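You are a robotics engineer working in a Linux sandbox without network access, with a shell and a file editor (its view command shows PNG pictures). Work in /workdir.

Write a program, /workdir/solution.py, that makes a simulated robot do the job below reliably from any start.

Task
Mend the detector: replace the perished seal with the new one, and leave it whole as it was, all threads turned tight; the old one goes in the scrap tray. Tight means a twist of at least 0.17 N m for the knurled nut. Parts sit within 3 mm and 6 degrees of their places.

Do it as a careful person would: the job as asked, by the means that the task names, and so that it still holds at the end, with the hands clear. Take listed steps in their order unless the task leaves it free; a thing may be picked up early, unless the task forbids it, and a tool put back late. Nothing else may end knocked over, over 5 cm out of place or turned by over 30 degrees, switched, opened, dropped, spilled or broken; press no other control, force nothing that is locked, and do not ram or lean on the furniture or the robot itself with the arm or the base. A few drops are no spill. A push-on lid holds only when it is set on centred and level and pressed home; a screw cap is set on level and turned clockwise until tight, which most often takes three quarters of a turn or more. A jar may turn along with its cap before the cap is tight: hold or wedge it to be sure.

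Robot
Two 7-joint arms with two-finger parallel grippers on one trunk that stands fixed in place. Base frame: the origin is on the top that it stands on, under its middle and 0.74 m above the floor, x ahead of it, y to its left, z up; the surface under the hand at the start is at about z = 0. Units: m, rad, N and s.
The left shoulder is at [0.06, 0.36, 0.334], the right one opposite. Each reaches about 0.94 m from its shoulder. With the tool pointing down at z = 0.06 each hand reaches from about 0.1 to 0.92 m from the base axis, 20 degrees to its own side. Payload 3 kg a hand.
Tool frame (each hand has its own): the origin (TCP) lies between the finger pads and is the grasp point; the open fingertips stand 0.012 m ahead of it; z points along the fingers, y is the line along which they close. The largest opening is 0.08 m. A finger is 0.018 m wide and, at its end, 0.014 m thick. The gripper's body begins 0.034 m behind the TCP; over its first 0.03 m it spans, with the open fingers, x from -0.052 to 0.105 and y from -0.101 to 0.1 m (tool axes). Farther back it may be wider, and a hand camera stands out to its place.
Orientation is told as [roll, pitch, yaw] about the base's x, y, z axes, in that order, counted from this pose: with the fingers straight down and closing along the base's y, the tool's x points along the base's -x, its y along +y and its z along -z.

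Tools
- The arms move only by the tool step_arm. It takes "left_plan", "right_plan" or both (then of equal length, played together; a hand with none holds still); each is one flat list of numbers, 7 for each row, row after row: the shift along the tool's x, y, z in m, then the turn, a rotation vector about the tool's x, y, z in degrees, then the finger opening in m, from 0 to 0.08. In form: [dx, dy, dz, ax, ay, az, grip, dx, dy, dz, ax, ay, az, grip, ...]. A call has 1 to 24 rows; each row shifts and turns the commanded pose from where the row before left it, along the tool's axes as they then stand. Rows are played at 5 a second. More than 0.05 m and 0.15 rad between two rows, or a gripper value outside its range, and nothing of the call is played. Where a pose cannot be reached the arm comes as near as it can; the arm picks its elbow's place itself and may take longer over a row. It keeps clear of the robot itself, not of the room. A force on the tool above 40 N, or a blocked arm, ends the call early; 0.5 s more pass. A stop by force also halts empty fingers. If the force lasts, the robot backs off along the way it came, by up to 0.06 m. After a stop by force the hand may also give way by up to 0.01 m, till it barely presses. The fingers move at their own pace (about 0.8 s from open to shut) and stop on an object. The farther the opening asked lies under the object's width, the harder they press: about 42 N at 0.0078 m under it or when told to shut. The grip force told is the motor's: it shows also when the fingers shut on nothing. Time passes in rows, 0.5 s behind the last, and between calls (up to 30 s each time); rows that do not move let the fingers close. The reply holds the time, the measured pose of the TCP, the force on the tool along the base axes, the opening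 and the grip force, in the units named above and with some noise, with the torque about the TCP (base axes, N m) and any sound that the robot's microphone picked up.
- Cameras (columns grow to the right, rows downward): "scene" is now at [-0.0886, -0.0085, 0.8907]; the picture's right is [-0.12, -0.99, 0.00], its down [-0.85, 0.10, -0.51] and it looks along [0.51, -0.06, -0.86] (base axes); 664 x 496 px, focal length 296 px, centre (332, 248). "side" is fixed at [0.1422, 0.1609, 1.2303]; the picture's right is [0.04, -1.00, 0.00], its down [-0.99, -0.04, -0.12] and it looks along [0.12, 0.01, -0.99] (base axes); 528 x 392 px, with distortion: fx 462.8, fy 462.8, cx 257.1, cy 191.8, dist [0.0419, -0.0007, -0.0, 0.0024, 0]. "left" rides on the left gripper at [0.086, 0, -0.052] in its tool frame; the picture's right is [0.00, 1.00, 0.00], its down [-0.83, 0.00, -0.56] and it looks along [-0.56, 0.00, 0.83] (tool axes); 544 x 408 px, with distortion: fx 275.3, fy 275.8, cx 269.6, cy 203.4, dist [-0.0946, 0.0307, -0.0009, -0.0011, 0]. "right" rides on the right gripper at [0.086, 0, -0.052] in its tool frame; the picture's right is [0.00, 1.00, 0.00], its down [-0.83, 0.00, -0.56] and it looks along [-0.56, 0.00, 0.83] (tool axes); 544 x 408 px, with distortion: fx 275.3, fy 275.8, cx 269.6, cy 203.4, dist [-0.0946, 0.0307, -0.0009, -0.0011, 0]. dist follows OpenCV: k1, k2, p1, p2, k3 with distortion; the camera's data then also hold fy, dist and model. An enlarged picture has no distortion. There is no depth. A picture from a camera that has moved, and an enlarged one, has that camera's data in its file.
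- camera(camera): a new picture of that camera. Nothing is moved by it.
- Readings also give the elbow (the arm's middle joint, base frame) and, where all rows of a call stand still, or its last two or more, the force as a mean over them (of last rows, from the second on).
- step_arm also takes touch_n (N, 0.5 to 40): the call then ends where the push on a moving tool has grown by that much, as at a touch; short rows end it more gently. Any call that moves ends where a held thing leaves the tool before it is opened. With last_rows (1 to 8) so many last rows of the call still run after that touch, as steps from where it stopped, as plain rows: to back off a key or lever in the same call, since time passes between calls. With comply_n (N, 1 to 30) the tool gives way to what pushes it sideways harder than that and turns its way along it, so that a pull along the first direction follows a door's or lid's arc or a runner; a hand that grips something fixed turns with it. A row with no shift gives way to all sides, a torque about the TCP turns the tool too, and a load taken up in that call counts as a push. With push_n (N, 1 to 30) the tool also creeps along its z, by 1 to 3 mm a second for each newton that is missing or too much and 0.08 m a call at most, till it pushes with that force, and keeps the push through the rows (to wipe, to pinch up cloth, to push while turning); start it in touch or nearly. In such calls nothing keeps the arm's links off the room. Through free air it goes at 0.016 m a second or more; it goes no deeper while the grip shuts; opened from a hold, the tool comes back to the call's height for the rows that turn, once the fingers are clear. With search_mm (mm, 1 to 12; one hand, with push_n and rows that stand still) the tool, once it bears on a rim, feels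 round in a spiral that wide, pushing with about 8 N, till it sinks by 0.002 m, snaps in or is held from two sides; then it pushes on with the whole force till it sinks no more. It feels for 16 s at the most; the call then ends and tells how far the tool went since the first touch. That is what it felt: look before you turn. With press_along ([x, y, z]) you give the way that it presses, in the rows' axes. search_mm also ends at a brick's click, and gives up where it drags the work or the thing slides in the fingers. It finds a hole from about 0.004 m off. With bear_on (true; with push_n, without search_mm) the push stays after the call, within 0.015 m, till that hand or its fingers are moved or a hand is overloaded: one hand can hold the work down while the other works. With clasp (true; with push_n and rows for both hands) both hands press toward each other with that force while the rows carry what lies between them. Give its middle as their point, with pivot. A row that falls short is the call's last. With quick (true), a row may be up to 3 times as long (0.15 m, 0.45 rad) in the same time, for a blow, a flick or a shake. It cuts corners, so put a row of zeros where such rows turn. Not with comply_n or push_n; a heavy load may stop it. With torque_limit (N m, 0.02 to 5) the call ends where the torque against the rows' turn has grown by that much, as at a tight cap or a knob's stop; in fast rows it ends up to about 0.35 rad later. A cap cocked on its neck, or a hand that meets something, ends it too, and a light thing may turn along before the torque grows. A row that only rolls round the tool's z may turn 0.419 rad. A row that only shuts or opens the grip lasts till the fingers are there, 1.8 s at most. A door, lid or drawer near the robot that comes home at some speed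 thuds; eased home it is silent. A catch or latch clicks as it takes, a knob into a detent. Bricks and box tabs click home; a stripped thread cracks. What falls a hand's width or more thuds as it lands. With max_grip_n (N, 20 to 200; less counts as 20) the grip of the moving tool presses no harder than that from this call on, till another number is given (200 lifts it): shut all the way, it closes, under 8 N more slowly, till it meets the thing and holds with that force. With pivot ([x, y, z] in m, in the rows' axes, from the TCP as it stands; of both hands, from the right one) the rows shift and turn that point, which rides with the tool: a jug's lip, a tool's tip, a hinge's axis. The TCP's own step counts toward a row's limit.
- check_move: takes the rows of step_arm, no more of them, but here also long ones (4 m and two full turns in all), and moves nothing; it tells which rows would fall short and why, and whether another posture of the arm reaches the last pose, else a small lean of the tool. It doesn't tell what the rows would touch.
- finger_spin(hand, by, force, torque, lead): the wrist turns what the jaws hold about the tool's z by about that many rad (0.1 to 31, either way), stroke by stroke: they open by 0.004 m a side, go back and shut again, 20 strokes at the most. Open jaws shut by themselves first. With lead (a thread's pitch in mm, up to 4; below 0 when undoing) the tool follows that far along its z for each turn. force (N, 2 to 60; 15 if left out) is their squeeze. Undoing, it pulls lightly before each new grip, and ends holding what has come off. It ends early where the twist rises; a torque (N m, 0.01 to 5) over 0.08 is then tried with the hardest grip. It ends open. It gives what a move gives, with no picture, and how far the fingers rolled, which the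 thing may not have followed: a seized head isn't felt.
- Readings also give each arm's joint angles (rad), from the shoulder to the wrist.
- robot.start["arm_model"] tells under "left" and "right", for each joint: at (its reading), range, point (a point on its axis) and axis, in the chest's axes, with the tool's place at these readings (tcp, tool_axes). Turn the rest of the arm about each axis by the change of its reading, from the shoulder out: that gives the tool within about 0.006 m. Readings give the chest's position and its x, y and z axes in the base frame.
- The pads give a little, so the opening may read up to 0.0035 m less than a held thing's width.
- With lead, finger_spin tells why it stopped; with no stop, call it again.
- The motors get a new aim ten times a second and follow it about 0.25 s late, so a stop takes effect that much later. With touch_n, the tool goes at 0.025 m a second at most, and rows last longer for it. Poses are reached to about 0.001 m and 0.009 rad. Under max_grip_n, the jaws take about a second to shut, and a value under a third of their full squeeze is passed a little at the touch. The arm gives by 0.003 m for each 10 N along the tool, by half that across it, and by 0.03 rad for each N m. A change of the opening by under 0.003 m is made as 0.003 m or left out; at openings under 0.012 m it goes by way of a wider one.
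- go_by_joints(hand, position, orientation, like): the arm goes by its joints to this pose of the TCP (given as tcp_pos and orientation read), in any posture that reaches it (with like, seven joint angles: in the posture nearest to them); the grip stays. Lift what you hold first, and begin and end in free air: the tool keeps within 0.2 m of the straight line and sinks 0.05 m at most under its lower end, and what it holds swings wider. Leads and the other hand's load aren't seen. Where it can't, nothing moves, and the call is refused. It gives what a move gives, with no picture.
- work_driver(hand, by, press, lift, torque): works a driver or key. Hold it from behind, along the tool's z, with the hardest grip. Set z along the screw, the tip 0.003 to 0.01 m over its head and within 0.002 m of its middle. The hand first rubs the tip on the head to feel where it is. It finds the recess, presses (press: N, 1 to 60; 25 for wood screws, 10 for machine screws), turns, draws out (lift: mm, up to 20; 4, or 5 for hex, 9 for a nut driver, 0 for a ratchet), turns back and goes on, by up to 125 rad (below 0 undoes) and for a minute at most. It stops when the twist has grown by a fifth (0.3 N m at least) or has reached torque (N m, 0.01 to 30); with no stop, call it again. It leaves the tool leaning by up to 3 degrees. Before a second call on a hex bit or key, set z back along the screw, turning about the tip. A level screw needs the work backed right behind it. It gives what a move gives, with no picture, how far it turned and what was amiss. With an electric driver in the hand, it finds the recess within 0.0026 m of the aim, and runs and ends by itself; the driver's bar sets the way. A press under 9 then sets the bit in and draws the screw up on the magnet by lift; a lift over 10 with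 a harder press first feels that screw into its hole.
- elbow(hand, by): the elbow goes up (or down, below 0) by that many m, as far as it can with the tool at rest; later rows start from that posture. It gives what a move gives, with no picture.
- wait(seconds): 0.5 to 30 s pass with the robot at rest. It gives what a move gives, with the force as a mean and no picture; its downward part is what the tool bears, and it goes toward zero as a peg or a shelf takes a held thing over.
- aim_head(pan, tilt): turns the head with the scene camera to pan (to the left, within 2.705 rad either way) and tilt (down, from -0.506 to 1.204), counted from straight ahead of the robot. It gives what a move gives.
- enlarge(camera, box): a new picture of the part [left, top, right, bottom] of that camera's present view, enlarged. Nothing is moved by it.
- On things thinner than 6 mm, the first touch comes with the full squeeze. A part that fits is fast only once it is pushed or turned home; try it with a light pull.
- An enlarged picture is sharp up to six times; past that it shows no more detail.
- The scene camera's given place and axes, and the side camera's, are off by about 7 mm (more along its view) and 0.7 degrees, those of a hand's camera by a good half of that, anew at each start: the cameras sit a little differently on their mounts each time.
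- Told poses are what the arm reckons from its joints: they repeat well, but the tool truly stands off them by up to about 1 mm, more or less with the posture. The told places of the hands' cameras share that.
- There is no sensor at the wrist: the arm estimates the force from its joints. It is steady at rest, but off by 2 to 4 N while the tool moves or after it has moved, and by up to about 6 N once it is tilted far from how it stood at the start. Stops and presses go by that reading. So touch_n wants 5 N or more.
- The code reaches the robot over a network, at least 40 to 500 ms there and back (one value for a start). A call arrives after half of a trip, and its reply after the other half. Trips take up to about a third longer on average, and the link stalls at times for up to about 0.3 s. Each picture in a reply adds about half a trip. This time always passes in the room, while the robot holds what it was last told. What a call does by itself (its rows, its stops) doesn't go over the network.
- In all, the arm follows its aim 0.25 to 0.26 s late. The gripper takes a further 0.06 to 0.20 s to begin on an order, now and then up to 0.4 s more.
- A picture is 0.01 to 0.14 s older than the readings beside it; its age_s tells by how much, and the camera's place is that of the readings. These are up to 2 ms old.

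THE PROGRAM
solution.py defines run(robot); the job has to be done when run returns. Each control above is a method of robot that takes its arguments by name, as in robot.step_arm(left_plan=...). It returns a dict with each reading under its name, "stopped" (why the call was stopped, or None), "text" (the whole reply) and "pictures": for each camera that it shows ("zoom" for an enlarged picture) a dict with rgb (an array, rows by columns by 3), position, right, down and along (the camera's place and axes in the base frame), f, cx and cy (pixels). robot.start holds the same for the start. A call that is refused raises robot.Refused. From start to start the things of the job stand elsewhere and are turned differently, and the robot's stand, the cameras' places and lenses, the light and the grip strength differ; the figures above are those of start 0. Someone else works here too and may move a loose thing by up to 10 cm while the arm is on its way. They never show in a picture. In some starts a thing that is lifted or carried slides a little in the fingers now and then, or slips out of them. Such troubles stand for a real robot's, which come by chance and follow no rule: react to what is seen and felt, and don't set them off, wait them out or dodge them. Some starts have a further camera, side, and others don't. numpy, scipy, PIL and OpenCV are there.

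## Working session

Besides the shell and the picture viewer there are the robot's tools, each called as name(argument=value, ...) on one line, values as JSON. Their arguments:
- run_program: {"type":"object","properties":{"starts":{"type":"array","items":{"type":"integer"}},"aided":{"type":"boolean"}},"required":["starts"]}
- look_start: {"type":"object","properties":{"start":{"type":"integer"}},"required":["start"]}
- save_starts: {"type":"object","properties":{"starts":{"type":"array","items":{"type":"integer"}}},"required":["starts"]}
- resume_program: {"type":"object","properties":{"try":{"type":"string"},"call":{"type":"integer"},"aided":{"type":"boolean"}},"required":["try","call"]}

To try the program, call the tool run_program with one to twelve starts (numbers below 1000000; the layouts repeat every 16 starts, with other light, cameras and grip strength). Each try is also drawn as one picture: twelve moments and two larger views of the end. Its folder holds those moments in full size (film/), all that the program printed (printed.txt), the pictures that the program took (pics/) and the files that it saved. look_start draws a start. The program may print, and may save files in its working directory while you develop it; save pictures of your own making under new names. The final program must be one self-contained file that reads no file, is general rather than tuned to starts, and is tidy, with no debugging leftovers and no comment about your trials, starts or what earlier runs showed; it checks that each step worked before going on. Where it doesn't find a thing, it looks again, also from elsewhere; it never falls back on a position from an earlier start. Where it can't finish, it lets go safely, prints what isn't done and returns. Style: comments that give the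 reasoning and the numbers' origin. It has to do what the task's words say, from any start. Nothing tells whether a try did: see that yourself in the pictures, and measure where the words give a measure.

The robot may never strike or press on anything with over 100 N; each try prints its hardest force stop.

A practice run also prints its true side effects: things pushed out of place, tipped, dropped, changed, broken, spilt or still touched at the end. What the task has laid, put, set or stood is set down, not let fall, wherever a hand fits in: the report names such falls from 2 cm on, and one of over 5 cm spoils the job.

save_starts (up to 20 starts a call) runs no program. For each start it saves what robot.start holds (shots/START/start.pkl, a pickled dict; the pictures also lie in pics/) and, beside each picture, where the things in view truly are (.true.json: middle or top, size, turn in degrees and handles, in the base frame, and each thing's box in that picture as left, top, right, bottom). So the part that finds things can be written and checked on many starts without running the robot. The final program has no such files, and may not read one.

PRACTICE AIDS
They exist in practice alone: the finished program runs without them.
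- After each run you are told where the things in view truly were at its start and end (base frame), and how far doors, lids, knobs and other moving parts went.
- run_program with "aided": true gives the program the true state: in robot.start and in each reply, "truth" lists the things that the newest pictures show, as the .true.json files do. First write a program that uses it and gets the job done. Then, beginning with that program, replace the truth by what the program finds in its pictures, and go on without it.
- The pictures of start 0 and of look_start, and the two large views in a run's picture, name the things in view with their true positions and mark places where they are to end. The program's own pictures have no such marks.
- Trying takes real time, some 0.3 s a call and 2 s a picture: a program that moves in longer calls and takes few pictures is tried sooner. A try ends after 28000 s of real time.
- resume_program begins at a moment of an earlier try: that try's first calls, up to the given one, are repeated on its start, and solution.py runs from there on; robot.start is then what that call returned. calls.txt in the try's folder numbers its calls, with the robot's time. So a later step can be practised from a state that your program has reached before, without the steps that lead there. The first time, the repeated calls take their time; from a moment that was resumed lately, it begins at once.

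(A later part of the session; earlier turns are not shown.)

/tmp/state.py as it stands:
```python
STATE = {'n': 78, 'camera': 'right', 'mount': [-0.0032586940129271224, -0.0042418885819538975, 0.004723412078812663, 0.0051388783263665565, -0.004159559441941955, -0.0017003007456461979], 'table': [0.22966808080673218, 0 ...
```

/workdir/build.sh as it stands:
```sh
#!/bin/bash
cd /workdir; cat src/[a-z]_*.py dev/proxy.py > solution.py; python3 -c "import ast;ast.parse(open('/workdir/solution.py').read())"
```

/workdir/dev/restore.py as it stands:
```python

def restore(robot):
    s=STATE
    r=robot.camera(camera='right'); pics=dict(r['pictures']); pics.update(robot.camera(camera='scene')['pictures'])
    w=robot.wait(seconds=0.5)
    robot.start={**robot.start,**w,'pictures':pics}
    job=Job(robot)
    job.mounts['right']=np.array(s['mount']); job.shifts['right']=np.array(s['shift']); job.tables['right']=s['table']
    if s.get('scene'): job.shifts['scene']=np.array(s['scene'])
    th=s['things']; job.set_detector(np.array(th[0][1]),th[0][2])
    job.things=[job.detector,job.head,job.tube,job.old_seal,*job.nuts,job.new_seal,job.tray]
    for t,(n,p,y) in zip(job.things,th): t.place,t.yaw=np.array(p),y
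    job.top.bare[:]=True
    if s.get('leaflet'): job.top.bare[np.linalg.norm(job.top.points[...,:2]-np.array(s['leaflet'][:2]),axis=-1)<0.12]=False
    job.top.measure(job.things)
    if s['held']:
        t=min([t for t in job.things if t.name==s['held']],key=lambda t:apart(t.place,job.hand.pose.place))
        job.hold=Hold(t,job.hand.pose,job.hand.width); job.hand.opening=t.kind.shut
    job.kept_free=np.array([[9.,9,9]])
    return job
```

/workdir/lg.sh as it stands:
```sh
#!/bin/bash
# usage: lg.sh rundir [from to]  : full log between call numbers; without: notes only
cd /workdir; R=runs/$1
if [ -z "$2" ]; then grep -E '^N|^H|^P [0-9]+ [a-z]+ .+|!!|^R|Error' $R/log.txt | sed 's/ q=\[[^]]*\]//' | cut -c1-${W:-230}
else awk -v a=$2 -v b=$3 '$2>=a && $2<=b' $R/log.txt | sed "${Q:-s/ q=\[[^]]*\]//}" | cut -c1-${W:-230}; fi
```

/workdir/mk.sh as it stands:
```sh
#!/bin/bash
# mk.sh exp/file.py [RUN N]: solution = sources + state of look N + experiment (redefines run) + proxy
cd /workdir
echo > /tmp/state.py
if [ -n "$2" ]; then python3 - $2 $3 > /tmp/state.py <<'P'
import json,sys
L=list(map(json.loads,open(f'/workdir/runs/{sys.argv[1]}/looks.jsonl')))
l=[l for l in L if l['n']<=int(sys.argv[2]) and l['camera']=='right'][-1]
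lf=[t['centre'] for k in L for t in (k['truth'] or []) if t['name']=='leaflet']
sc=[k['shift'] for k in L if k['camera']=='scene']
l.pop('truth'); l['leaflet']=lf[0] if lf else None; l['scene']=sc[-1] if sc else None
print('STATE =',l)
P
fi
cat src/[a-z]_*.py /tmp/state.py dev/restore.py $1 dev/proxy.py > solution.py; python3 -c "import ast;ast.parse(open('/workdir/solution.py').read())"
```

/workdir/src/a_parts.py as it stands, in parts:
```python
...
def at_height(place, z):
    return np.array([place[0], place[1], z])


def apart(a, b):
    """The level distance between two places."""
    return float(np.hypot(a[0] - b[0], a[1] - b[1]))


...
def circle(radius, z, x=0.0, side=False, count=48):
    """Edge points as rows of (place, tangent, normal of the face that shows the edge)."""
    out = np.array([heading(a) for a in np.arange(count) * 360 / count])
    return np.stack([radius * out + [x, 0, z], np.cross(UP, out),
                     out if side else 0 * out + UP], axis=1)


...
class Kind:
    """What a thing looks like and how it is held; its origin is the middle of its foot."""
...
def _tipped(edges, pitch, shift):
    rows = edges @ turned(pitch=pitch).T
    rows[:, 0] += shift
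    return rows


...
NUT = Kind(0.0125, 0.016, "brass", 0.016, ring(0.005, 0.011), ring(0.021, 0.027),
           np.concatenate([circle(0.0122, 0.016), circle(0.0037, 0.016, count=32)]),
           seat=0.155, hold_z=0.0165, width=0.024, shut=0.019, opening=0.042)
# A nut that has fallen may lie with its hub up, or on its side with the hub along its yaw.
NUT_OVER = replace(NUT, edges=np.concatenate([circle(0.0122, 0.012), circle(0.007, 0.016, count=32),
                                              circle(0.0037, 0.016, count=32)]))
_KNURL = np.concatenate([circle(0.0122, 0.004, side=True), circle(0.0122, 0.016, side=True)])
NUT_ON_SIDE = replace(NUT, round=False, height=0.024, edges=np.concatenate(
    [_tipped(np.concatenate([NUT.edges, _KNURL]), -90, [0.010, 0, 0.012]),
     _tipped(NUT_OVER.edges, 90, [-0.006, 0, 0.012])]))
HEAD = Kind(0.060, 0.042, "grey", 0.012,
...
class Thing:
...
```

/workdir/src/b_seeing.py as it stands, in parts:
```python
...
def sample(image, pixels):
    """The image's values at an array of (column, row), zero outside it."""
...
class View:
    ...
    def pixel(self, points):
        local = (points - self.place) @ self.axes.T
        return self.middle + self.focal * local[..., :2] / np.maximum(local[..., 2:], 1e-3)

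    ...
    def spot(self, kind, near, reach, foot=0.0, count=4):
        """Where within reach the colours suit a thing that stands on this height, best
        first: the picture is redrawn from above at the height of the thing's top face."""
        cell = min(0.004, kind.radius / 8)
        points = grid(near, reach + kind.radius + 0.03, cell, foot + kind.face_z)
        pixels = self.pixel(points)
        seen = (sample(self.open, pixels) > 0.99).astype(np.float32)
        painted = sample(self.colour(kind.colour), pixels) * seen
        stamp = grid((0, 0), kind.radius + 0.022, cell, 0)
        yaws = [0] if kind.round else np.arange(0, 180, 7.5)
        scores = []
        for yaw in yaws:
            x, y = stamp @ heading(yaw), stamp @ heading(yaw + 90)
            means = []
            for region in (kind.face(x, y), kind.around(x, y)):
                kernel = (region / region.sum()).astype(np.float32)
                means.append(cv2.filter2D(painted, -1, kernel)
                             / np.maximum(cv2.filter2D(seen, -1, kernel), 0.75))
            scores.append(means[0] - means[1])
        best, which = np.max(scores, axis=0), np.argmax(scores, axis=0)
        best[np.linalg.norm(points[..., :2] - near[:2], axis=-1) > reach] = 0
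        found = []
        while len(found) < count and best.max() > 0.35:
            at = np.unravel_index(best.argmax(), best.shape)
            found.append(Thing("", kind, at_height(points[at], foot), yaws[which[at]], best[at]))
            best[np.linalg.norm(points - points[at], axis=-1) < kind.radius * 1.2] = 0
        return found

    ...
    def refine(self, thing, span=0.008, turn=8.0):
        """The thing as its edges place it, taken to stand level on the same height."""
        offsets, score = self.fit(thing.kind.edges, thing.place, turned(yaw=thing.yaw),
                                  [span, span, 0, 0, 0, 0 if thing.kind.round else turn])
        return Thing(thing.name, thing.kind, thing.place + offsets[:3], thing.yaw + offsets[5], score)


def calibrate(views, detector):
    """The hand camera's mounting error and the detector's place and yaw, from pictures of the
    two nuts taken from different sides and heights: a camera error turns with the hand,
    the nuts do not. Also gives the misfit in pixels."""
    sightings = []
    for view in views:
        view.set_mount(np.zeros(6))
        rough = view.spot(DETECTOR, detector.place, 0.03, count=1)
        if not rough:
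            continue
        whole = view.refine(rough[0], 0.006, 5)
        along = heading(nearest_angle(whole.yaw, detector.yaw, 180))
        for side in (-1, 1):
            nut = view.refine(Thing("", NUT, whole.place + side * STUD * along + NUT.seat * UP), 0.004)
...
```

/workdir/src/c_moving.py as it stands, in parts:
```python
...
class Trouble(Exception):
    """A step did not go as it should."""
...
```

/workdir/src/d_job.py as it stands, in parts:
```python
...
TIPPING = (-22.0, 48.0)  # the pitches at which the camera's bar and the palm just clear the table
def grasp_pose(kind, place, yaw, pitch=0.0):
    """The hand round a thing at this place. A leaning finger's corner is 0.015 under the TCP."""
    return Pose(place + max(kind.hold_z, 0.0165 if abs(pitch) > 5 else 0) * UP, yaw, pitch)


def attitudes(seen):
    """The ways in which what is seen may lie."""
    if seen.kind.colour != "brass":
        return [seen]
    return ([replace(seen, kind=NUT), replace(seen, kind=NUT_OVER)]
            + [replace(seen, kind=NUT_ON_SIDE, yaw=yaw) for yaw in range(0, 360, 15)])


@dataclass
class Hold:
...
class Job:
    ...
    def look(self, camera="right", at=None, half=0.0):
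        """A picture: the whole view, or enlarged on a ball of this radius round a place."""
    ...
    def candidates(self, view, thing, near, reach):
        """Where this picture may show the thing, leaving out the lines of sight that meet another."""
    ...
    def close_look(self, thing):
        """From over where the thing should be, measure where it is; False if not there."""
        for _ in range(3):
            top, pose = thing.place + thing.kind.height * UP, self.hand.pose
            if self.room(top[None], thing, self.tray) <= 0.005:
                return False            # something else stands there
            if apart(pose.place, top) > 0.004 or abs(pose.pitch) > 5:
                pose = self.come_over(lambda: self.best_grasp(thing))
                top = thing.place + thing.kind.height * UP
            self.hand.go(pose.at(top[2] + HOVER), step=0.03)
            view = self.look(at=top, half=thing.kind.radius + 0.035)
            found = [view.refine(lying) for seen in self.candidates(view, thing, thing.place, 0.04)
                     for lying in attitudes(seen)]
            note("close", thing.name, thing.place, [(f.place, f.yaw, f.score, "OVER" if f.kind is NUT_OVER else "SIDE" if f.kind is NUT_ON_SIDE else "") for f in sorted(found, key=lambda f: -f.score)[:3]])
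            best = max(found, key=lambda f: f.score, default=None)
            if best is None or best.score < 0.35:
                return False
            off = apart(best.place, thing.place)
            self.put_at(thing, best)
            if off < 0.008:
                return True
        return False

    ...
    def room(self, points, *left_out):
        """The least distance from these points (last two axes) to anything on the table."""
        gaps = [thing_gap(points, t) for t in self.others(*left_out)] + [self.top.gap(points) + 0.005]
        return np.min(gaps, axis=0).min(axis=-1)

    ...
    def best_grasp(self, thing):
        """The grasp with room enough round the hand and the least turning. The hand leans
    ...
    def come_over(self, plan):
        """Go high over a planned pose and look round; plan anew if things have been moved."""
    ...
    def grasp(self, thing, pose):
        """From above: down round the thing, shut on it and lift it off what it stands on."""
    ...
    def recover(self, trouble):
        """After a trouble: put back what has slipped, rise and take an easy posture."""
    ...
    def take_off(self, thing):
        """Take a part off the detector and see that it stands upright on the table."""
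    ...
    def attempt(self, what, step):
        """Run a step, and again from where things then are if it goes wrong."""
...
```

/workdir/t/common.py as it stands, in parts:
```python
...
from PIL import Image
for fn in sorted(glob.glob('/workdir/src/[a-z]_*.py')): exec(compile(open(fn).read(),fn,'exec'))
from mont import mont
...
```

View /tmp/m.png

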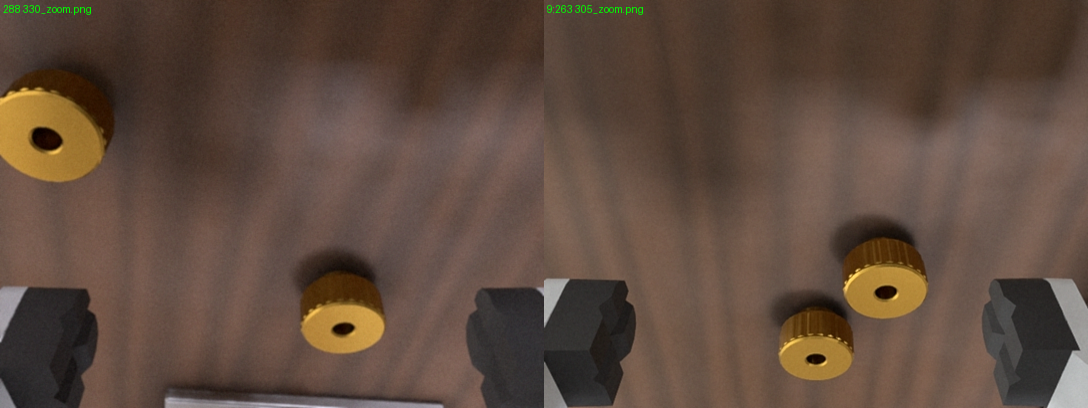

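```bash
cd /workdir && python3 - <<'E'
import re
def sub(fn,a,b):
    s=open(fn).read(); assert s.count(a)==1,(fn,a,s.count(a)); open(fn,'w').write(s.replace(a,b))
sub('src/a_parts.py','''NUT_OVER = replace(NUT, edges=np.concatenate([circle(0.0122, 0.012), circle(0.007, 0.016, count=32),
                                              circle(0.0037, 0.016, count=32)]))
_KNURL = np.concatenate([circle(0.0122, 0.004, side=True), circle(0.0122, 0.016, side=True)])
NUT_ON_SIDE = replace(NUT, round=False, height=0.024, edges=np.concatenate(
    [_tipped(np.concatenate([NUT.edges, _KNURL]), -90, [0.010, 0, 0.012]),
     _tipped(NUT_OVER.edges, 90, [-0.006, 0, 0.012])]))''','''NUT_OVER = replace(NUT, edges=np.concatenate([circle(0.0122, 0.011), circle(0.0075, 0.016, count=32),
                                              circle(0.0037, 0.016, count=32)]))
_KNURL = np.concatenate([circle(0.0122, 0.005, side=True), circle(0.0122, 0.016, side=True)])
NUT_ON_SIDE = replace(NUT, round=False, height=0.024, edges=np.concatenate(
    [_tipped(np.concatenate([NUT.edges, _KNURL]), -90, [0.0105, 0, 0.012]),
     _tipped(NUT_OVER.edges, 90, [-0.0055, 0, 0.012])]))''')
sub('src/b_seeing.py','''        best[np.linalg.norm(points[..., :2] - near[:2], axis=-1) > reach] = 0
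        found = []
        while len(found) < count and best.max() > 0.35:
            at = np.unravel_index(best.argmax(), best.shape)
            found.append(Thing("", kind, at_height(points[at], foot), yaws[which[at]], best[at]))
''','''        found = []
        while len(found) < count and best.max() > 0.35:
            at = np.unravel_index(best.argmax(), best.shape)
            if apart(points[at], near) < reach:
                found.append(Thing("", kind, at_height(points[at], foot), yaws[which[at]], best[at]))
''')
sub('src/b_seeing.py','''thing.yaw + offsets[5], score)
''','''thing.yaw + offsets[5], score)

    def refine_nut(self, seen):
        """How a loose nut lies: the way up that puts its hole on a dark spot, else on its side.
        The hole has a fifth of the face's light at most, 1.5 on the logarithm."""
        def hole_shows(nut):
            hole, face = (sample(self.light, self.pixel(nut.place + circle(r, NUT.height)[:, 0]))
                          for r in (0.0018, 0.0058))
            return np.median(face) - np.median(hole) > 0.9

        ways = [nut for nut in (self.refine(replace(seen, kind=kind)) for kind in (NUT, NUT_OVER))
                if hole_shows(nut)]
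        ways = ways or [self.refine(replace(seen, kind=NUT_ON_SIDE, yaw=yaw), 0.012)
                        for yaw in range(0, 360, 15)]
        return max(ways, key=lambda nut: nut.score)
''')
sub('src/d_job.py','''def attitudes(seen):
    """The ways in which what is seen may lie."""
    if seen.kind.colour != "brass":
        return [seen]
    return ([replace(seen, kind=NUT), replace(seen, kind=NUT_OVER)]
            + [replace(seen, kind=NUT_ON_SIDE, yaw=yaw) for yaw in range(0, 360, 15)])


''','')
sub('src/d_job.py','''            found = [view.refine(lying) for seen in self.candidates(view, thing, thing.place, 0.04)
                     for lying in attitudes(seen)]
''','''            refine = view.refine_nut if thing in self.nuts else view.refine
            found = [refine(seen) for seen in self.candidates(view, thing, thing.place, 0.05)]
''')
E
cat > exp/e6.py <<'E'
_YAWS=('knurled nut',)
def run(robot):
    job=restore(robot); nut=job.nuts[0]; nut.place=at_height(nut.place,0)
    job.kept_free=np.array([[9.,9,9]])
    job.recover(Trouble('x'))
    job.attempt('off', lambda: job.take_off(nut))
    job.look()
E
./mk.sh exp/e6.py 034_start10 78
```

```text
(no output)
```

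resume_program(try="034_start10", call=78, aided=true)

```text
start 10: the program ran to its end; ended at 215 s after 56 calls; force stops 0; side effects: none; picture: runs/038_start10/film.png
truly, at the start (base frame, m): detector float middle [0.335, 0.14, 0.073], turned -90.0 degrees; seal middle [0.436, 0.147, 0.006], turned -113.0 degrees; sight tube middle [0.335, 0.14, 0.094], turned -90.0 degrees; vent head middle [0.335, 0.14, 0.164], turned -90.0 degrees; knurled nut middle [0.335, 0.181, 0.163], turned -90.0 degrees; knurled nut middle [0.335, 0.099, 0.163], turned -90.0 degrees; perished seal middle [0.335, 0.14, 0.048], turned -90.0 degrees; scrap tray top [0.394, -0.249, 0.004], turned -51.0 degrees; leaflet middle [0.606, 0.392, 0.133], turned -94.0 degrees
truly, at the end (base frame, m): detector float middle [0.335, 0.14, 0.073], turned -90.0 degrees; seal middle [0.436, 0.147, 0.006], turned -113.0 degrees; sight tube middle [0.335, 0.14, 0.094], turned -90.0 degrees; vent head middle [0.335, 0.14, 0.164], turned -90.0 degrees; knurled nut middle [0.335, 0.181, 0.163], turned -90.0 degrees; knurled nut middle [0.184, 0.265, 0.008], turned -102.0 degrees; perished seal middle [0.335, 0.14, 0.048], turned -90.0 degrees; scrap tray top [0.394, -0.249, 0.004], turned -51.0 degrees; scrap tray middle [0.394, -0.249, 0.011], turned -51.0 degrees
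off: the knurled nut is out of reach
off: the knurled nut is out of reach
off: the knurled nut is out of reach
off: the knurled nut is out of reach
```

```bash
cd /workdir && ./lg.sh 038_start10 0 60 | head -70; grep '^c' runs/038_start10/log.txt | head
```

```text
P 1 right float[335 140 73] seal[436 147 6] tube[335 140 94] gasket[335 140 136] head[335 140 164]y-90 nut[335 181 163]y-90 nut[184 265 8]y-102t180 old[335 140 48] tray[394 -249 4]y-51 tray[394 -249 11]y-51
P 2 scene 
m 3 t=166.6 wait [336.4 99.2 177.3] [0.1 -0.2 35.2] F[-1.7 1.4 -0.4] Mz=0.01 w=18.8 gf=0.1 {'seconds': 0.5}  
m 4 t=168.9 8 [336.2 99.0 215.3] [0.1 -0.2 35.2] F[-0.3 0.4 -2.4] Mz=-0.19 w=18.8 gf=0.1 {'touch_n': 15}  
m 5 t=170.4 4 [334.9 99.5 360.5] [-0.2 -0.2 35.1] F[-1.2 1.8 -1.7] Mz=-0.07 w=18.8 gf=0.1   
m 6 t=173.0 go_by_joints [350.1 -50.3 360.1] [-0.1 -0.3 91.9] F[-0.5 1.6 -0.6] Mz=-0.03 w=18.8 gf=0.0   
N 6 t=173.0 STEP off
m 8 t=175.8 10 [335.3 99.6 358.6] [-0.1 0.2 13.9] F[-0.9 0.5 -1.9] Mz=0.02 w=18.8 gf=0.1   
m 9 t=177.0 2 [336.0 98.6 310.7] [-0.2 -0.1 14.2] F[-1.6 0.5 -1.8] Mz=0.09 w=18.8 gf=0.1   
P 10 right 
m 11 t=178.6 aim_head [335.8 98.5 310.6] [-0.2 -0.1 14.1] F[-2.1 0.6 -1.6] Mz=0.10 w=18.8 gf=0.1 {'pan': 0.0, 'tilt': 1.1}  
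P 12 scene 
P 13 scene 
N 13 t=178.6 search knurled nut (([0.1872 0.2616 0.    ] 0.9963086) ([0.1922 0.2687 0.    ] 0.9987888))
c 14 right hand would fall short: row 3 (row 3: the arm would meet the robot's body; short by 0.102 m and 0.0 rad; no clear posture reaches the l
c 15 right hand would fall short: row 3 (row 3: the arm would meet the robot's body; short by 0.087 m and 0.0 rad; no clear posture reaches the l
c 16 right hand would fall short: row 2, 3 (row 2: the arm would meet the other arm; short by 0.014 m and 0.017 rad; no clear posture reaches the
c 17 right hand would fall short: row 3 (row 3: the arm would meet the other arm; short by 0.118 m and 0.0 rad; no clear posture reaches the last
c 18 right hand would fall short: row 2, 3 (row 2: the arm would meet the other arm; short by 0.018 m and 0.052 rad; no clear posture reaches the
c 19 right hand would fall short: row 2, 3 (row 2: the arm would meet the other arm; short by 0.01 m and 0.035 rad; no clear posture reaches the 
c 20 right hand would fall short: row 2, 3 (row 2: the arm would meet the other arm; short by 0.005 m and 0.017 rad; no clear posture reaches the
c 21 right hand would fall short: row 3 (row 3: the arm would meet the robot's body; short by 0.102 m and 0.0 rad; no clear posture reaches the l
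m 23 t=184.2 12 [191.9 268.3 311.1] [0.1 -0.1 108.4] F[-1.0 1.0 -1.6] Mz=0.00 w=18.8 gf=0.0   
m 24 t=185.5 3 [192.2 268.6 225.5] [0.0 0.1 108.3] F[-2.5 1.1 -0.4] Mz=0.08 w=18.8 gf=0.1   
P 25 right 
m 26 t=187.8 6 [191.9 268.7 61.0] [0.1 0.1 108.3] F[-1.3 0.9 -1.6] Mz=0.01 w=18.8 gf=0.0   
P 27 right 
N 27 t=187.8 close knurled nut [0.1922 0.2687 0.    ] (([0.1852 0.2644 0.    ] 0 0.6377 OVER) ([0.1821 0.2564 0.    ] 35.15 0.5239 SIDE))
m 29 t=190.8 5 [191.6 268.0 225.3] [0.0 0.0 108.3] F[-0.8 1.6 -2.4] Mz=-0.03 w=18.8 gf=0.0   
m 30 t=192.1 3 [186.1 264.1 225.4] [0.0 -22.1 108.4] F[-1.2 1.1 -1.6] Mz=0.01 w=18.8 gf=0.1   
P 31 right 
m 32 t=194.4 6 [185.6 264.5 60.6] [0.1 -22.1 108.5] F[-0.2 0.1 -2.5] Mz=0.10 w=18.8 gf=0.1   
P 33 right 
N 33 t=194.4 close knurled nut [0.1852 0.2644 0.    ] (([0.1838 0.2578 0.    ] 10.18 0.4966 SIDE))
c 34 right hand would fall short: row 3, 4 (row 3: the arm would meet the other arm; short by 0.003 m and 0.82 rad; no clear posture reaches the 
c 35 right hand would fall short: row 2, 3, 4 (row 2: the arm would meet the other arm; short by 0.0 m and 0.07 rad; no clear posture reaches the
N 35 t=194.4 TROUBLE the knurled nut is out of reach
P 36 right 
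m 37 t=201.5 24 [185.9 264.8 180.1] [0.1 -22.1 108.5] F[-2.0 0.7 -2.3] Mz=-0.12 w=18.8 gf=0.0 {'touch_n': 15}  
m 38 t=203.6 7 [185.1 264.2 215.0] [0.1 -22.1 108.5] F[-2.6 0.7 -2.4] Mz=-0.12 w=18.8 gf=0.1 {'touch_n': 15}  
m 39 t=205.1 4 [185.1 264.4 359.5] [0.1 -22.1 108.4] F[-1.9 0.8 -2.0] Mz=-0.03 w=18.8 gf=0.1   
m 40 t=207.5 go_by_joints [349.3 -50.2 359.6] [0.2 0.1 92.0] F[-0.7 1.7 -1.5] Mz=-0.09 w=18.8 gf=0.0   
N 40 t=207.5 STEP off
c 41 right hand would fall short: row 3, 4 (row 3: the arm would meet the other arm; short by 0.022 m and 0.087 rad; no clear posture reaches the
c 42 right hand would fall short: row 3, 4 (row 3: the arm would meet the other arm; short by 0.064 m and 0.332 rad; no clear posture reaches the
N 42 t=207.5 TROUBLE the knurled nut is out of reach
P 43 right tray[394 -249 11]y-51
m 44 t=209.0 1 [349.4 -50.2 359.9] [0.1 0.2 92.0] F[-0.5 1.6 -1.6] Mz=-0.09 w=18.8 gf=0.0   
m 45 t=209.9 go_by_joints [349.4 -50.2 359.9] [0.1 0.2 92.0] F[-0.5 1.5 -1.6] Mz=-0.09 w=18.8 gf=0.1   
N 45 t=209.9 STEP off
c 46 right hand would fall short: row 3, 4 (row 3: the arm would meet the other arm; short by 0.024 m and 0.087 rad; no clear posture reaches the
c 47 right hand would fall short: row 3, 4 (row 3: the arm would meet the other arm; short by 0.064 m and 0.332 rad; no clear posture reaches the
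N 47 t=209.9 TROUBLE the knurled nut is out of reach
P 48 right 
m 49 t=211.4 1 [349.4 -50.2 359.9] [0.1 0.2 92.0] F[-0.6 1.5 -1.6] Mz=-0.10 w=18.8 gf=0.0   
m 50 t=212.3 go_by_joints [349.4 -50.2 359.9] [0.1 0.2 92.0] F[-0.6 1.5 -1.6] Mz=-0.10 w=18.8 gf=0.0   
N 50 t=212.3 STEP off
c 51 right hand would fall short: row 3, 4 (row 3: the arm would meet the other arm; short by 0.024 m and 0.087 rad; no clear posture reaches the
c 52 right hand would fall short: row 3, 4 (row 3: the arm would meet the other arm; short by 0.064 m and 0.332 rad; no clear posture reaches the
N 52 t=212.3 TROUBLE the knurled nut is out of reach
P 53 right 
m 54 t=213.8 1 [349.4 -50.2 359.9] [0.1 0.2 92.0] F[-0.5 1.5 -1.6] Mz=-0.09 w=18.8 gf=0.0   
m 55 t=214.7 go_by_joints [349.4 -50.2 359.9] [0.1 0.2 92.0] F[-0.6 1.5 -1.5] Mz=-0.11 w=18.8 gf=0.1   
P 56 right 
c 14 right hand would fall short: row 3 (row 3: the arm would meet the robot's body; short by 0.102 m and 0.0 rad; no clear posture reaches the l
c 15 right hand would fall short: row 3 (row 3: the arm would meet the robot's body; short by 0.087 m and 0.0 rad; no clear posture reaches the l
c 16 right hand would fall short: row 2, 3 (row 2: the arm would meet the other arm; short by 0.014 m and 0.017 rad; no clear posture reaches the
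c 17 right hand would fall short: row 3 (row 3: the arm would meet the other arm; short by 0.118 m and 0.0 rad; no clear posture reaches the last
c 18 right hand would fall short: row 2, 3 (row 2: the arm would meet the other arm; short by 0.018 m and 0.052 rad; no clear posture reaches the
c 19 right hand would fall short: row 2, 3 (row 2: the arm would meet the other arm; short by 0.01 m and 0.035 rad; no clear posture reaches the 
c 20 right hand would fall short: row 2, 3 (row 2: the arm would meet the other arm; short by 0.005 m and 0.017 rad; no clear posture reaches the
c 21 right hand would fall short: row 3 (row 3: the arm would meet the robot's body; short by 0.102 m and 0.0 rad; no clear posture reaches the l
c 34 right hand would fall short: row 3, 4 (row 3: the arm would meet the other arm; short by 0.003 m and 0.82 rad; no clear posture reaches the 
c 35 right hand would fall short: row 2, 3, 4 (row 2: the arm would meet the other arm; short by 0.0 m and 0.07 rad; no clear posture reaches the
```

```bash
cd /workdir && cat > ed.py <<'E'
def sub(fn,a,b):
    fn='/workdir/src/'+{'a':'a_parts.py','b':'b_seeing.py','c':'c_moving.py','d':'d_job.py'}[fn]
    s=open(fn).read(); assert s.count(a)==1,(fn,a,s.count(a)); open(fn,'w').write(s.replace(a,b))
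E
python3 - <<'E'
from ed import sub
sub('d','''    def best_grasp(self, thing):
        """The grasp with room enough round the hand and the least turning. The hand leans
        only to get at a thing in a tight place, or to tip a fallen nut."""
''','''    def best_grasp(self, thing, tip=False):
        """The grasp with room enough round the hand and the least turning. The hand leans
        only to get at a thing in a tight place, or to tip a fallen nut towards its hub."""
''')
sub('d','''            pitches = {NUT_OVER: TIPPING, NUT_ON_SIDE: [TIPPING[int(flipped)]]}.get(kind, (0, 30))
            for pitch in pitches:
''','''            for pitch in ((0, ASLANT) if not tip else TIPPING if kind.round else [TIPPING[int(flipped)]]):
''')
sub('d','''        if kind in (NUT_OVER, NUT_ON_SIDE):
            pitch = sum(TIPPING) - pitch    # tipped by 70 degrees, it falls the rest of a quarter
        return grasp_pose(kind, place, yaw, round(pitch) if abs(pitch) > 5 else 0)
''','''        pitch = min((0, ASLANT, *TIPPING), key=lambda planned: abs(planned - pitch))
        if pitch in TIPPING:
            pitch = sum(TIPPING) - pitch    # tipped by 70 degrees, a nut falls the other 20
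        return grasp_pose(kind, place, yaw, pitch)
''')
sub('d','''            if pose.pitch == 0:
                return pose
            self.come_over(lambda: self.best_grasp(thing))
            self.grasp(thing, pose)
''','''            if thing.kind in (NUT_OVER, NUT_ON_SIDE):
                with contextlib.suppress(OutOfReach):   # then it is first moved as it lies
                    pose = self.best_grasp(thing, tip=True)
            elif pose.pitch == 0:
                return pose
            self.grasp(thing, pose)
''')
sub('d','''LEANING = 45.0 ''','''ASLANT = 30.0           # its pitch at a thing that stands too near another for the upright hand
LEANING = 45.0 ''')
E
./mk.sh exp/e6.py 034_start10 78
```

```text
(no output)
```

resume_program(try="034_start10", call=78, aided=true)

```text
start 10: the program ran to its end; ended at 363 s after 158 calls; force stops 0; side effects: none; picture: runs/039_start10/film.png
truly, at the start (base frame, m): detector float middle [0.335, 0.14, 0.073], turned -90.0 degrees; seal middle [0.436, 0.147, 0.006], turned -113.0 degrees; sight tube middle [0.335, 0.14, 0.094], turned -90.0 degrees; vent head middle [0.335, 0.14, 0.164], turned -90.0 degrees; knurled nut middle [0.335, 0.181, 0.163], turned -90.0 degrees; knurled nut middle [0.335, 0.099, 0.163], turned -90.0 degrees; perished seal middle [0.335, 0.14, 0.048], turned -90.0 degrees; scrap tray top [0.394, -0.249, 0.004], turned -51.0 degrees; leaflet middle [0.606, 0.392, 0.133], turned -94.0 degrees
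truly, at the end (base frame, m): detector float middle [0.335, 0.14, 0.073], turned -90.0 degrees; seal middle [0.436, 0.147, 0.006], turned -113.0 degrees; sight tube middle [0.335, 0.14, 0.094], turned -90.0 degrees; vent head middle [0.335, 0.14, 0.164], turned -90.0 degrees; knurled nut middle [0.335, 0.181, 0.163], turned -90.0 degrees; knurled nut middle [0.234, 0.052, 0.008], turned 159.0 degrees; perished seal middle [0.335, 0.14, 0.048], turned -90.0 degrees; scrap tray top [0.394, -0.249, 0.004], turned -51.0 degrees; scrap tray middle [0.394, -0.249, 0.011], turned -51.0 degrees
off: the knurled nut cannot be stood upright in a free place
off: a part has slipped out of the fingers
```

```bash
cd /workdir && ./lg.sh 039_start10 24 200 | grep -v '^c' | head -90
```

```text
m 24 t=185.3 3 [188.2 261.3 225.3] [-0.1 0.0 108.2] F[-1.1 1.6 -0.5] Mz=0.19 w=18.8 gf=0.1   
P 25 right 
m 26 t=187.7 6 [186.5 260.2 60.9] [0.0 0.0 108.6] F[-0.7 1.2 -1.1] Mz=0.00 w=18.8 gf=0.1   
P 27 right 
N 27 t=187.7 close knurled nut [0.1872 0.26   0.    ] (([0.185  0.2644 0.    ] 0 0.599 OVER) ([0.1871 0.2571 0.    ] 210.1 0.5405 SIDE))
m 30 t=190.6 3 [185.2 264.6 60.6] [0.1 -22.1 108.5] F[-1.8 0.6 -1.0] Mz=-0.01 w=42.0 gf=0.1   
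m 31 t=191.6 2 [184.2 263.9 35.6] [0.2 -22.2 108.5] F[-1.4 1.1 -1.9] Mz=0.11 w=42.0 gf=0.1   
m 32 t=192.5 1 [185.5 264.0 35.6] [0.2 -22.2 108.5] F[-2.6 1.5 -1.7] Mz=0.08 w=42.0 gf=0.0   
m 33 t=193.4 1 [185.5 264.0 35.5] [0.2 -22.1 108.5] F[-2.6 1.5 -1.5] Mz=0.06 w=42.0 gf=0.1   
m 34 t=194.9 4 [184.5 264.9 16.6] [-0.1 -22.0 109.0] F[-1.3 0.1 -1.3] Mz=0.15 w=42.0 gf=0.0 {'touch_n': 7}  
m 35 t=196.5 1 [184.5 264.8 16.7] [-0.1 -22.0 109.0] F[-1.2 0.1 -1.2] Mz=0.15 w=24.4 gf=22.2   
m 36 t=198.8 8 [185.2 264.3 52.0] [-0.1 -22.0 108.9] F[-0.9 1.9 -0.5] Mz=-0.11 w=24.4 gf=22.3 {'touch_n': 15}  
m 42 t=202.1 5 [184.4 264.2 224.7] [-0.1 -21.7 108.9] F[-1.2 0.4 -2.6] Mz=-0.02 w=24.4 gf=21.8   
m 43 t=206.3 18 [235.6 139.9 225.5] [0.3 48.0 175.8] F[0.0 1.5 -1.6] Mz=-0.18 w=24.4 gf=22.1   
P 44 right nut[243 139 222]y-65t110
H 44 knurled nut [2.4 0.3 -0.6] tilt 110 w 24.4
N 44 t=206.3 park knurled nut [0.2357 0.1401 0.0165] 175.6
m 45 t=208.7 6 [235.8 141.1 56.5] [-0.3 48.0 175.6] F[-0.9 0.5 1.1] Mz=0.14 w=24.4 gf=22.0   
m 46 t=210.7 7 [235.5 140.6 24.9] [-0.3 48.0 175.5] F[-0.2 0.8 -1.6] Mz=0.18 w=24.4 gf=22.0 {'touch_n': 7}  
m 47 t=213.2 11 [235.6 140.1 17.5] [-0.2 48.0 175.5] F[-0.5 0.3 -0.5] Mz=0.12 w=24.4 gf=22.2 {'touch_n': 6} TOUCH 
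N 47 t=213.2 above knurled nut 0.001
m 48 t=214.4 1 [235.6 140.1 17.4] [-0.2 48.0 175.5] F[-0.1 0.4 -1.1] Mz=0.13 w=42.3 gf=0.1   
m 49 t=215.7 3 [235.5 139.9 61.1] [-0.2 47.9 175.6] F[0.6 0.0 -2.2] Mz=-0.01 w=42.3 gf=0.1   
m 51 t=217.6 5 [234.7 140.8 224.7] [-0.2 47.9 175.6] F[-0.3 0.9 -0.2] Mz=-0.15 w=42.3 gf=0.2   
m 52 t=223.1 24 [236.2 140.3 224.8] [0.0 8.4 26.5] F[-1.6 1.2 -1.0] Mz=0.05 w=42.3 gf=0.1   
m 53 t=224.9 5 [235.3 140.3 225.0] [-0.1 -0.2 -4.6] F[-0.2 1.2 -0.8] Mz=-0.01 w=42.3 gf=0.0   
P 54 right nut[238 135 13]y-95t90
m 55 t=227.2 6 [235.9 140.2 60.5] [-0.2 -0.2 -4.5] F[-1.4 0.8 -2.0] Mz=0.05 w=42.3 gf=0.1   
P 56 right tray[394 -249 11]y-51
N 56 t=227.2 close knurled nut [0.2357 0.1401 0.    ] (([0.2416 0.1356 0.    ] 176 0.7861 SIDE) ([0.2416 0.1356 0.    ] 175.9 0.7754 SIDE))
m 58 t=229.7 1 [241.7 135.6 60.7] [-0.1 -0.2 -4.0] F[-0.8 2.1 -2.4] Mz=-0.02 w=42.3 gf=0.0   
m 59 t=230.8 2 [241.9 135.4 44.4] [-0.1 -0.2 -4.0] F[-0.8 1.5 -0.4] Mz=0.09 w=42.3 gf=0.1   
m 60 t=232.7 6 [241.4 135.8 16.8] [-0.1 -0.2 -4.0] F[-0.8 2.4 -0.8] Mz=0.17 w=42.3 gf=0.1 {'touch_n': 7}  
m 61 t=234.5 1 [241.9 135.7 16.0] [-0.1 0.1 -4.0] F[-1.4 2.8 -2.0] Mz=0.16 w=23.8 gf=22.0   
m 62 t=236.6 7 [241.2 135.4 50.5] [-0.1 0.1 -4.0] F[-1.1 0.6 -2.9] Mz=-0.07 w=23.8 gf=21.9 {'touch_n': 15}  
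m 64 t=239.0 5 [241.4 134.5 224.9] [-0.1 0.1 -4.0] F[-0.3 0.5 -2.4] Mz=0.03 w=23.8 gf=21.6   
m 65 t=240.6 4 [210.9 114.5 224.9] [0.1 0.1 27.1] F[-0.5 1.7 -2.1] Mz=0.07 w=23.8 gf=22.2   
P 66 right nut[207 113 222]y-63t90
H 66 knurled nut [4.1 0.4 -1.6] tilt 90 w 23.8
N 66 t=240.6 park knurled nut [0.2107 0.1151 0.0165] 27.4
m 67 t=242.8 6 [210.5 115.4 56.3] [0.3 -0.1 27.6] F[-1.0 1.9 -1.5] Mz=0.09 w=23.8 gf=21.8   
m 68 t=244.9 7 [211.2 115.2 25.0] [0.3 -0.1 27.6] F[-0.4 2.0 -1.4] Mz=0.16 w=23.8 gf=21.9 {'touch_n': 7}  
m 69 t=247.6 11 [210.2 115.5 15.9] [0.2 -0.1 27.6] F[-0.5 0.6 -1.2] Mz=0.09 w=23.8 gf=20.7 {'touch_n': 6} TOUCH 
N 69 t=247.6 above knurled nut -0.0006
m 70 t=248.7 1 [211.2 115.5 15.8] [0.2 0.0 27.6] F[-0.6 1.0 -1.5] Mz=0.05 w=41.7 gf=0.0   
m 71 t=250.0 3 [211.3 114.5 69.1] [-0.2 0.2 27.1] F[-0.6 -0.2 -0.9] Mz=-0.17 w=41.7 gf=0.2   
m 72 t=250.8 1 [211.1 114.8 69.0] [-0.2 0.2 27.1] F[-0.8 -0.2 -0.7] Mz=-0.18 w=41.7 gf=0.0   
P 73 right nut[206 116 13]y-62t90 tray[394 -249 11]y-51
N 73 t=250.8 close knurled nut [0.2107 0.1151 0.    ] (([0.2095 0.1178 0.    ] 207.7 0.8606 SIDE))
m 75 t=252.8 1 [210.1 117.9 69.0] [-0.2 0.2 27.7] F[-0.9 0.3 -0.2] Mz=-0.14 w=41.7 gf=0.1   
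m 76 t=253.9 2 [210.2 117.8 43.5] [-0.2 0.2 27.6] F[-1.8 1.7 -1.3] Mz=0.15 w=41.7 gf=0.1   
m 77 t=254.8 1 [210.0 117.8 43.8] [-0.2 0.2 27.6] F[-1.9 1.8 -1.3] Mz=0.15 w=41.7 gf=0.0   
m 78 t=256.7 6 [209.1 117.4 16.1] [-0.1 -0.2 27.6] F[-1.0 1.5 -1.5] Mz=0.08 w=41.7 gf=0.1 {'touch_n': 7}  
m 79 t=257.9 1 [209.1 117.5 16.2] [-0.1 -0.2 27.6] F[-0.9 1.6 -1.5] Mz=0.08 w=23.8 gf=21.9   
m 80 t=260.0 7 [209.0 117.6 51.9] [-0.1 -0.2 27.6] F[0.4 0.8 -2.9] Mz=-0.10 w=23.5 gf=21.5 {'touch_n': 15}  
m 82 t=262.6 6 [210.4 114.9 225.0] [-0.1 -0.1 27.6] F[-1.3 1.0 -2.9] Mz=-0.15 w=23.5 gf=21.5   
P 83 right nut[208 114 221]y-62t90
H 83 knurled nut [2.6 0.3 -0.5] tilt 90 w 23.5
N 83 t=262.6 park knurled nut [0.2107 0.1151 0.0165] 27.4
m 84 t=264.9 6 [209.9 116.0 56.5] [0.2 -0.2 27.5] F[-0.1 0.5 -1.3] Mz=0.10 w=23.5 gf=21.9   
m 85 t=267.0 7 [210.8 115.5 24.9] [0.1 -0.2 27.5] F[-0.9 1.0 -2.3] Mz=0.17 w=23.5 gf=21.5 {'touch_n': 7}  
m 86 t=269.4 11 [211.1 114.7 16.3] [0.1 -0.2 27.5] F[-0.8 1.5 0.9] Mz=0.12 w=23.5 gf=21.6 {'touch_n': 6} TOUCH 
N 86 t=269.4 above knurled nut -0.0002
m 87 t=270.8 1 [211.1 114.7 16.2] [0.1 -0.2 27.5] F[-0.6 1.3 0.8] Mz=0.14 w=41.7 gf=0.8   
m 88 t=272.1 3 [210.7 114.8 69.1] [0.0 0.3 27.1] F[-1.4 1.7 -1.7] Mz=-0.14 w=41.7 gf=0.0   
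m 89 t=272.9 1 [210.7 115.2 69.2] [0.0 0.3 27.0] F[-1.7 1.7 -1.6] Mz=-0.13 w=41.7 gf=0.1   
P 90 right nut[213 105 13]y-62t90 tray[394 -249 11]y-51
N 90 t=272.9 close knurled nut [0.2107 0.1151 0.    ] (([0.2161 0.1065 0.    ] 208 0.8121 SIDE))
m 92 t=275.6 4 [211.4 116.5 225.0] [0.1 0.2 27.0] F[-0.8 1.0 -2.6] Mz=-0.12 w=41.7 gf=0.2   
m 93 t=276.5 1 [215.7 105.8 224.9] [0.1 0.3 28.0] F[-0.4 0.9 0.6] Mz=-0.08 w=41.7 gf=0.1   
P 94 right 
m 95 t=279.2 6 [215.4 106.1 68.9] [0.0 0.4 28.0] F[-0.8 1.4 -0.6] Mz=0.15 w=41.7 gf=0.0   
P 96 right tray[394 -249 11]y-51
N 96 t=279.2 close knurled nut [0.2161 0.1065 0.    ] (([0.2155 0.1065 0.    ] 208.1 0.8388 SIDE))
m 98 t=281.3 1 [215.5 105.8 68.6] [0.0 0.3 28.0] F[-1.1 0.3 -1.0] Mz=0.14 w=41.7 gf=0.1   
m 99 t=282.4 2 [215.7 105.5 43.4] [-0.2 -0.1 27.9] F[-1.0 0.3 -1.2] Mz=0.09 w=41.7 gf=0.0   
m 100 t=283.3 1 [215.2 106.5 43.7] [-0.2 -0.1 28.0] F[-1.4 0.2 -2.0] Mz=0.06 w=41.7 gf=0.2   
m 101 t=285.3 6 [215.3 106.6 17.1] [-0.2 -0.1 28.0] F[-0.3 0.1 -1.8] Mz=0.07 w=41.7 gf=0.1 {'touch_n': 7}  
m 102 t=286.6 1 [215.2 106.6 17.0] [-0.1 0.2 28.0] F[-1.2 -0.2 -1.8] Mz=0.03 w=23.8 gf=21.6   
m 103 t=288.8 8 [215.0 105.8 52.0] [-0.1 0.2 28.0] F[0.1 1.0 -2.4] Mz=-0.22 w=23.8 gf=21.7 {'touch_n': 15}  
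m 105 t=291.2 5 [214.7 105.2 225.1] [-0.1 0.1 28.0] F[-0.2 0.9 -1.7] Mz=-0.10 w=23.8 gf=21.6   
m 106 t=292.1 1 [211.3 114.6 224.5] [0.2 0.0 27.5] F[-1.5 1.5 -2.5] Mz=0.05 w=23.8 gf=21.6   
P 107 right nut[207 113 219]y-65t88
H 107 knurled nut [4.6 0.5 1.0] tilt 88 w 23.8
N 107 t=292.1 park knurled nut [0.2107 0.1151 0.0165] 27.4
m 108 t=294.4 6 [210.6 114.8 56.8] [0.3 -0.1 27.5] F[-2.5 1.6 -1.8] Mz=0.10 w=23.8 gf=21.5   
m 109 t=296.5 7 [210.7 114.9 24.7] [0.2 -0.1 27.4] F[-0.7 1.2 -1.8] Mz=0.15 w=23.8 gf=21.8 {'touch_n': 7}  
m 110 t=298.9 11 [210.8 114.8 17.9] [-0.2 0.2 27.5] F[-0.7 1.3 -0.2] Mz=0.14 w=23.8 gf=21.4 {'touch_n': 6} TOUCH 
N 110 t=298.9 above knurled nut 0.0014
m 111 t=300.0 1 [210.8 114.8 17.8] [-0.2 0.2 27.5] F[-0.7 1.7 -0.8] Mz=0.13 w=41.7 gf=0.0   
```

```bash
cd /workdir && python3 - <<'E'
from ed import sub
sub('d','''        spots = spots[self.room(spots[:, None]) > kind.radius + 0.025]
''','''        # A fallen nut needs room all round for the leaning hand that is to tip it.
        spots = spots[self.room(spots[:, None]) > (0.12 if kind in FALLEN else kind.radius + 0.025)]
''')
sub('d','''            if thing.kind in (NUT_OVER, NUT_ON_SIDE):''','''            if thing.kind in FALLEN:''')
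sub('a','''HEAD = Kind(''','''FALLEN = (NUT_OVER, NUT_ON_SIDE)
HEAD = Kind(''')
E
./mk.sh exp/e6.py 034_start10 78;  ./lg.sh 039_start10 111 200 | grep -v '^c' | tail -32
```

```text
N 130 t=323.4 close knurled nut [0.2107 0.1151 0.    ] (([0.2113 0.1149 0.    ] 207.9 0.8455 SIDE))
m 132 t=325.5 1 [211.1 114.7 68.5] [-0.2 -0.3 27.8] F[-0.8 1.4 -1.2] Mz=-0.10 w=41.7 gf=0.0   
m 133 t=326.6 2 [210.5 114.9 44.0] [-0.3 -0.3 27.7] F[-1.3 1.4 -1.4] Mz=0.13 w=41.7 gf=0.1   
m 134 t=328.4 6 [210.6 115.1 17.0] [0.0 0.1 27.8] F[-0.7 1.6 -1.3] Mz=0.08 w=41.7 gf=0.1 {'touch_n': 7}  
m 135 t=329.7 1 [210.6 115.0 17.1] [0.0 0.1 27.8] F[-0.8 1.7 -1.3] Mz=0.06 w=23.8 gf=21.9   
m 136 t=332.0 8 [211.4 115.4 51.8] [0.0 0.1 27.8] F[-0.5 0.1 -2.2] Mz=-0.11 w=23.8 gf=22.1 {'touch_n': 15}  
N 136 t=332.0 TROUBLE the knurled nut cannot be stood upright in a free place
P 137 right nut[209 114 47]y-63t90
H 137 knurled nut [2.8 -0.1 0.3] tilt 90 w 23.8
m 138 t=337.8 24 [210.8 115.5 170.0] [0.0 0.1 27.8] F[-1.8 1.7 -1.4] Mz=-0.03 w=23.8 gf=21.7 {'touch_n': 15}  
m 139 t=340.3 9 [210.8 115.7 215.1] [0.0 0.1 27.8] F[-1.6 1.5 -0.6] Mz=-0.26 w=23.8 gf=22.3 {'touch_n': 15}  
m 140 t=341.8 4 [210.6 115.9 360.0] [0.0 0.2 27.8] F[-0.9 2.8 -1.5] Mz=-0.17 w=23.8 gf=21.9   
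m 141 t=344.8 go_by_joints [349.7 -50.4 360.2] [-0.1 -0.1 91.5] F[-0.8 0.8 -2.2] Mz=-0.07 w=23.8 gf=22.3   
N 141 t=344.8 STEP off
m 143 t=347.5 9 [238.7 80.4 359.6] [-0.2 0.0 40.8] F[-1.1 0.8 -0.6] Mz=-0.05 w=18.8 gf=0.0  !! stopped in row 8 (right hand): the held thing left the tool; the commanded pose is now the measured one !! ['heard: thud']
N 143 t=347.5 TROUBLE a part has slipped out of the fingers
P 144 right nut[232 44 12]y-179t58
H 144 knurled nut [-138.6 13.8 192.1] tilt 0 w 18.8
m 145 t=349.1 1 [238.8 80.4 359.6] [-0.2 0.0 40.8] F[-0.9 0.8 -1.3] Mz=-0.05 w=42.0 gf=0.1   
m 146 t=350.0 1 [238.8 80.4 359.6] [-0.2 0.0 40.8] F[-0.9 0.8 -1.3] Mz=-0.05 w=42.0 gf=0.1   
m 147 t=352.5 go_by_joints [349.8 -49.9 360.1] [0.0 0.0 91.9] F[-1.2 1.5 -0.7] Mz=0.01 w=42.0 gf=0.1   
N 147 t=352.5 STEP off
m 149 t=354.8 7 [238.5 80.7 360.2] [-0.3 0.1 40.6] F[-1.5 0.5 -1.2] Mz=0.05 w=42.0 gf=0.0   
m 150 t=356.4 5 [238.7 80.6 224.5] [0.1 0.1 40.8] F[-1.1 1.0 -1.8] Mz=0.06 w=42.0 gf=0.2   
P 151 right nut[234 52 8]y159 tray[394 -249 11]y-51
N 151 t=356.4 moved? knurled nut [0.2387 0.0804 0.    ] [0.234  0.0523 0.    ] 1.0 1
m 153 t=359.4 6 [234.1 52.1 224.6] [0.1 -0.2 0.0] F[-0.6 1.7 -2.0] Mz=-0.07 w=42.0 gf=0.2   
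P 154 right 
m 155 t=362.3 6 [234.0 52.6 69.1] [0.1 -0.1 0.2] F[-1.0 1.3 -1.2] Mz=0.08 w=42.0 gf=0.1   
P 156 right 
N 156 t=362.3 close knurled nut [0.234  0.0523 0.    ] (([0.2349 0.0527 0.    ] 0 0.975 ))
P 158 right 
```

resume_program(try="034_start10", call=78, aided=true)

```text
start 10: the program ran to its end; ended at 252 s after 87 calls; force stops 0; side effects: none; picture: runs/040_start10/film.png
truly, at the start (base frame, m): detector float middle [0.335, 0.14, 0.073], turned -90.0 degrees; seal middle [0.436, 0.147, 0.006], turned -113.0 degrees; sight tube middle [0.335, 0.14, 0.094], turned -90.0 degrees; vent head middle [0.335, 0.14, 0.164], turned -90.0 degrees; knurled nut middle [0.335, 0.181, 0.163], turned -90.0 degrees; knurled nut middle [0.335, 0.099, 0.163], turned -90.0 degrees; perished seal middle [0.335, 0.14, 0.048], turned -90.0 degrees; scrap tray top [0.394, -0.249, 0.004], turned -51.0 degrees; leaflet middle [0.606, 0.392, 0.133], turned -94.0 degrees
truly, at the end (base frame, m): vent head middle [0.335, 0.14, 0.164], turned -90.0 degrees; knurled nut middle [0.335, 0.181, 0.163], turned -90.0 degrees; knurled nut middle [0.159, 0.165, 0.008], turned -129.0 degrees; scrap tray top [0.394, -0.249, 0.004], turned -51.0 degrees
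```

```bash
cd /workdir && ./lg.sh 040_start10 | tail -n +5
```

```text
P 47 right nut[165 34 222]y-120t110 tray[394 -249 11]y-51
H 47 knurled nut [2.5 0.5 -0.5] tilt 110 w 24.4
N 47 t=203.1 park knurled nut [0.1607 0.0401 0.0165] 120.9
N 50 t=209.7 above knurled nut 0.0012
P 56 right nut[159 35 13]y-151t90
N 58 t=218.4 close knurled nut [0.1607 0.0401 0.    ] (([0.1607 0.0337 0.    ] 120.2 0.9328 SIDE))
P 74 right nut[163 165 221]y-126t20
H 74 knurled nut [-0.9 0.3 0.0] tilt 20 w 23.8
N 74 t=235.3 park knurled nut [0.1607 0.1651 0.0165] 184.1
N 77 t=242.5 above knurled nut -0.0015
P 83 right nut[159 165 8]y-129
N 85 t=251.3 close knurled nut [0.1607 0.1651 0.    ] (([0.1597 0.1656 0.    ] 0 0.8177 ))
```

```bash
cd /workdir && ./build.sh && cp -r src old/src_041
```

```text
(no output)
```

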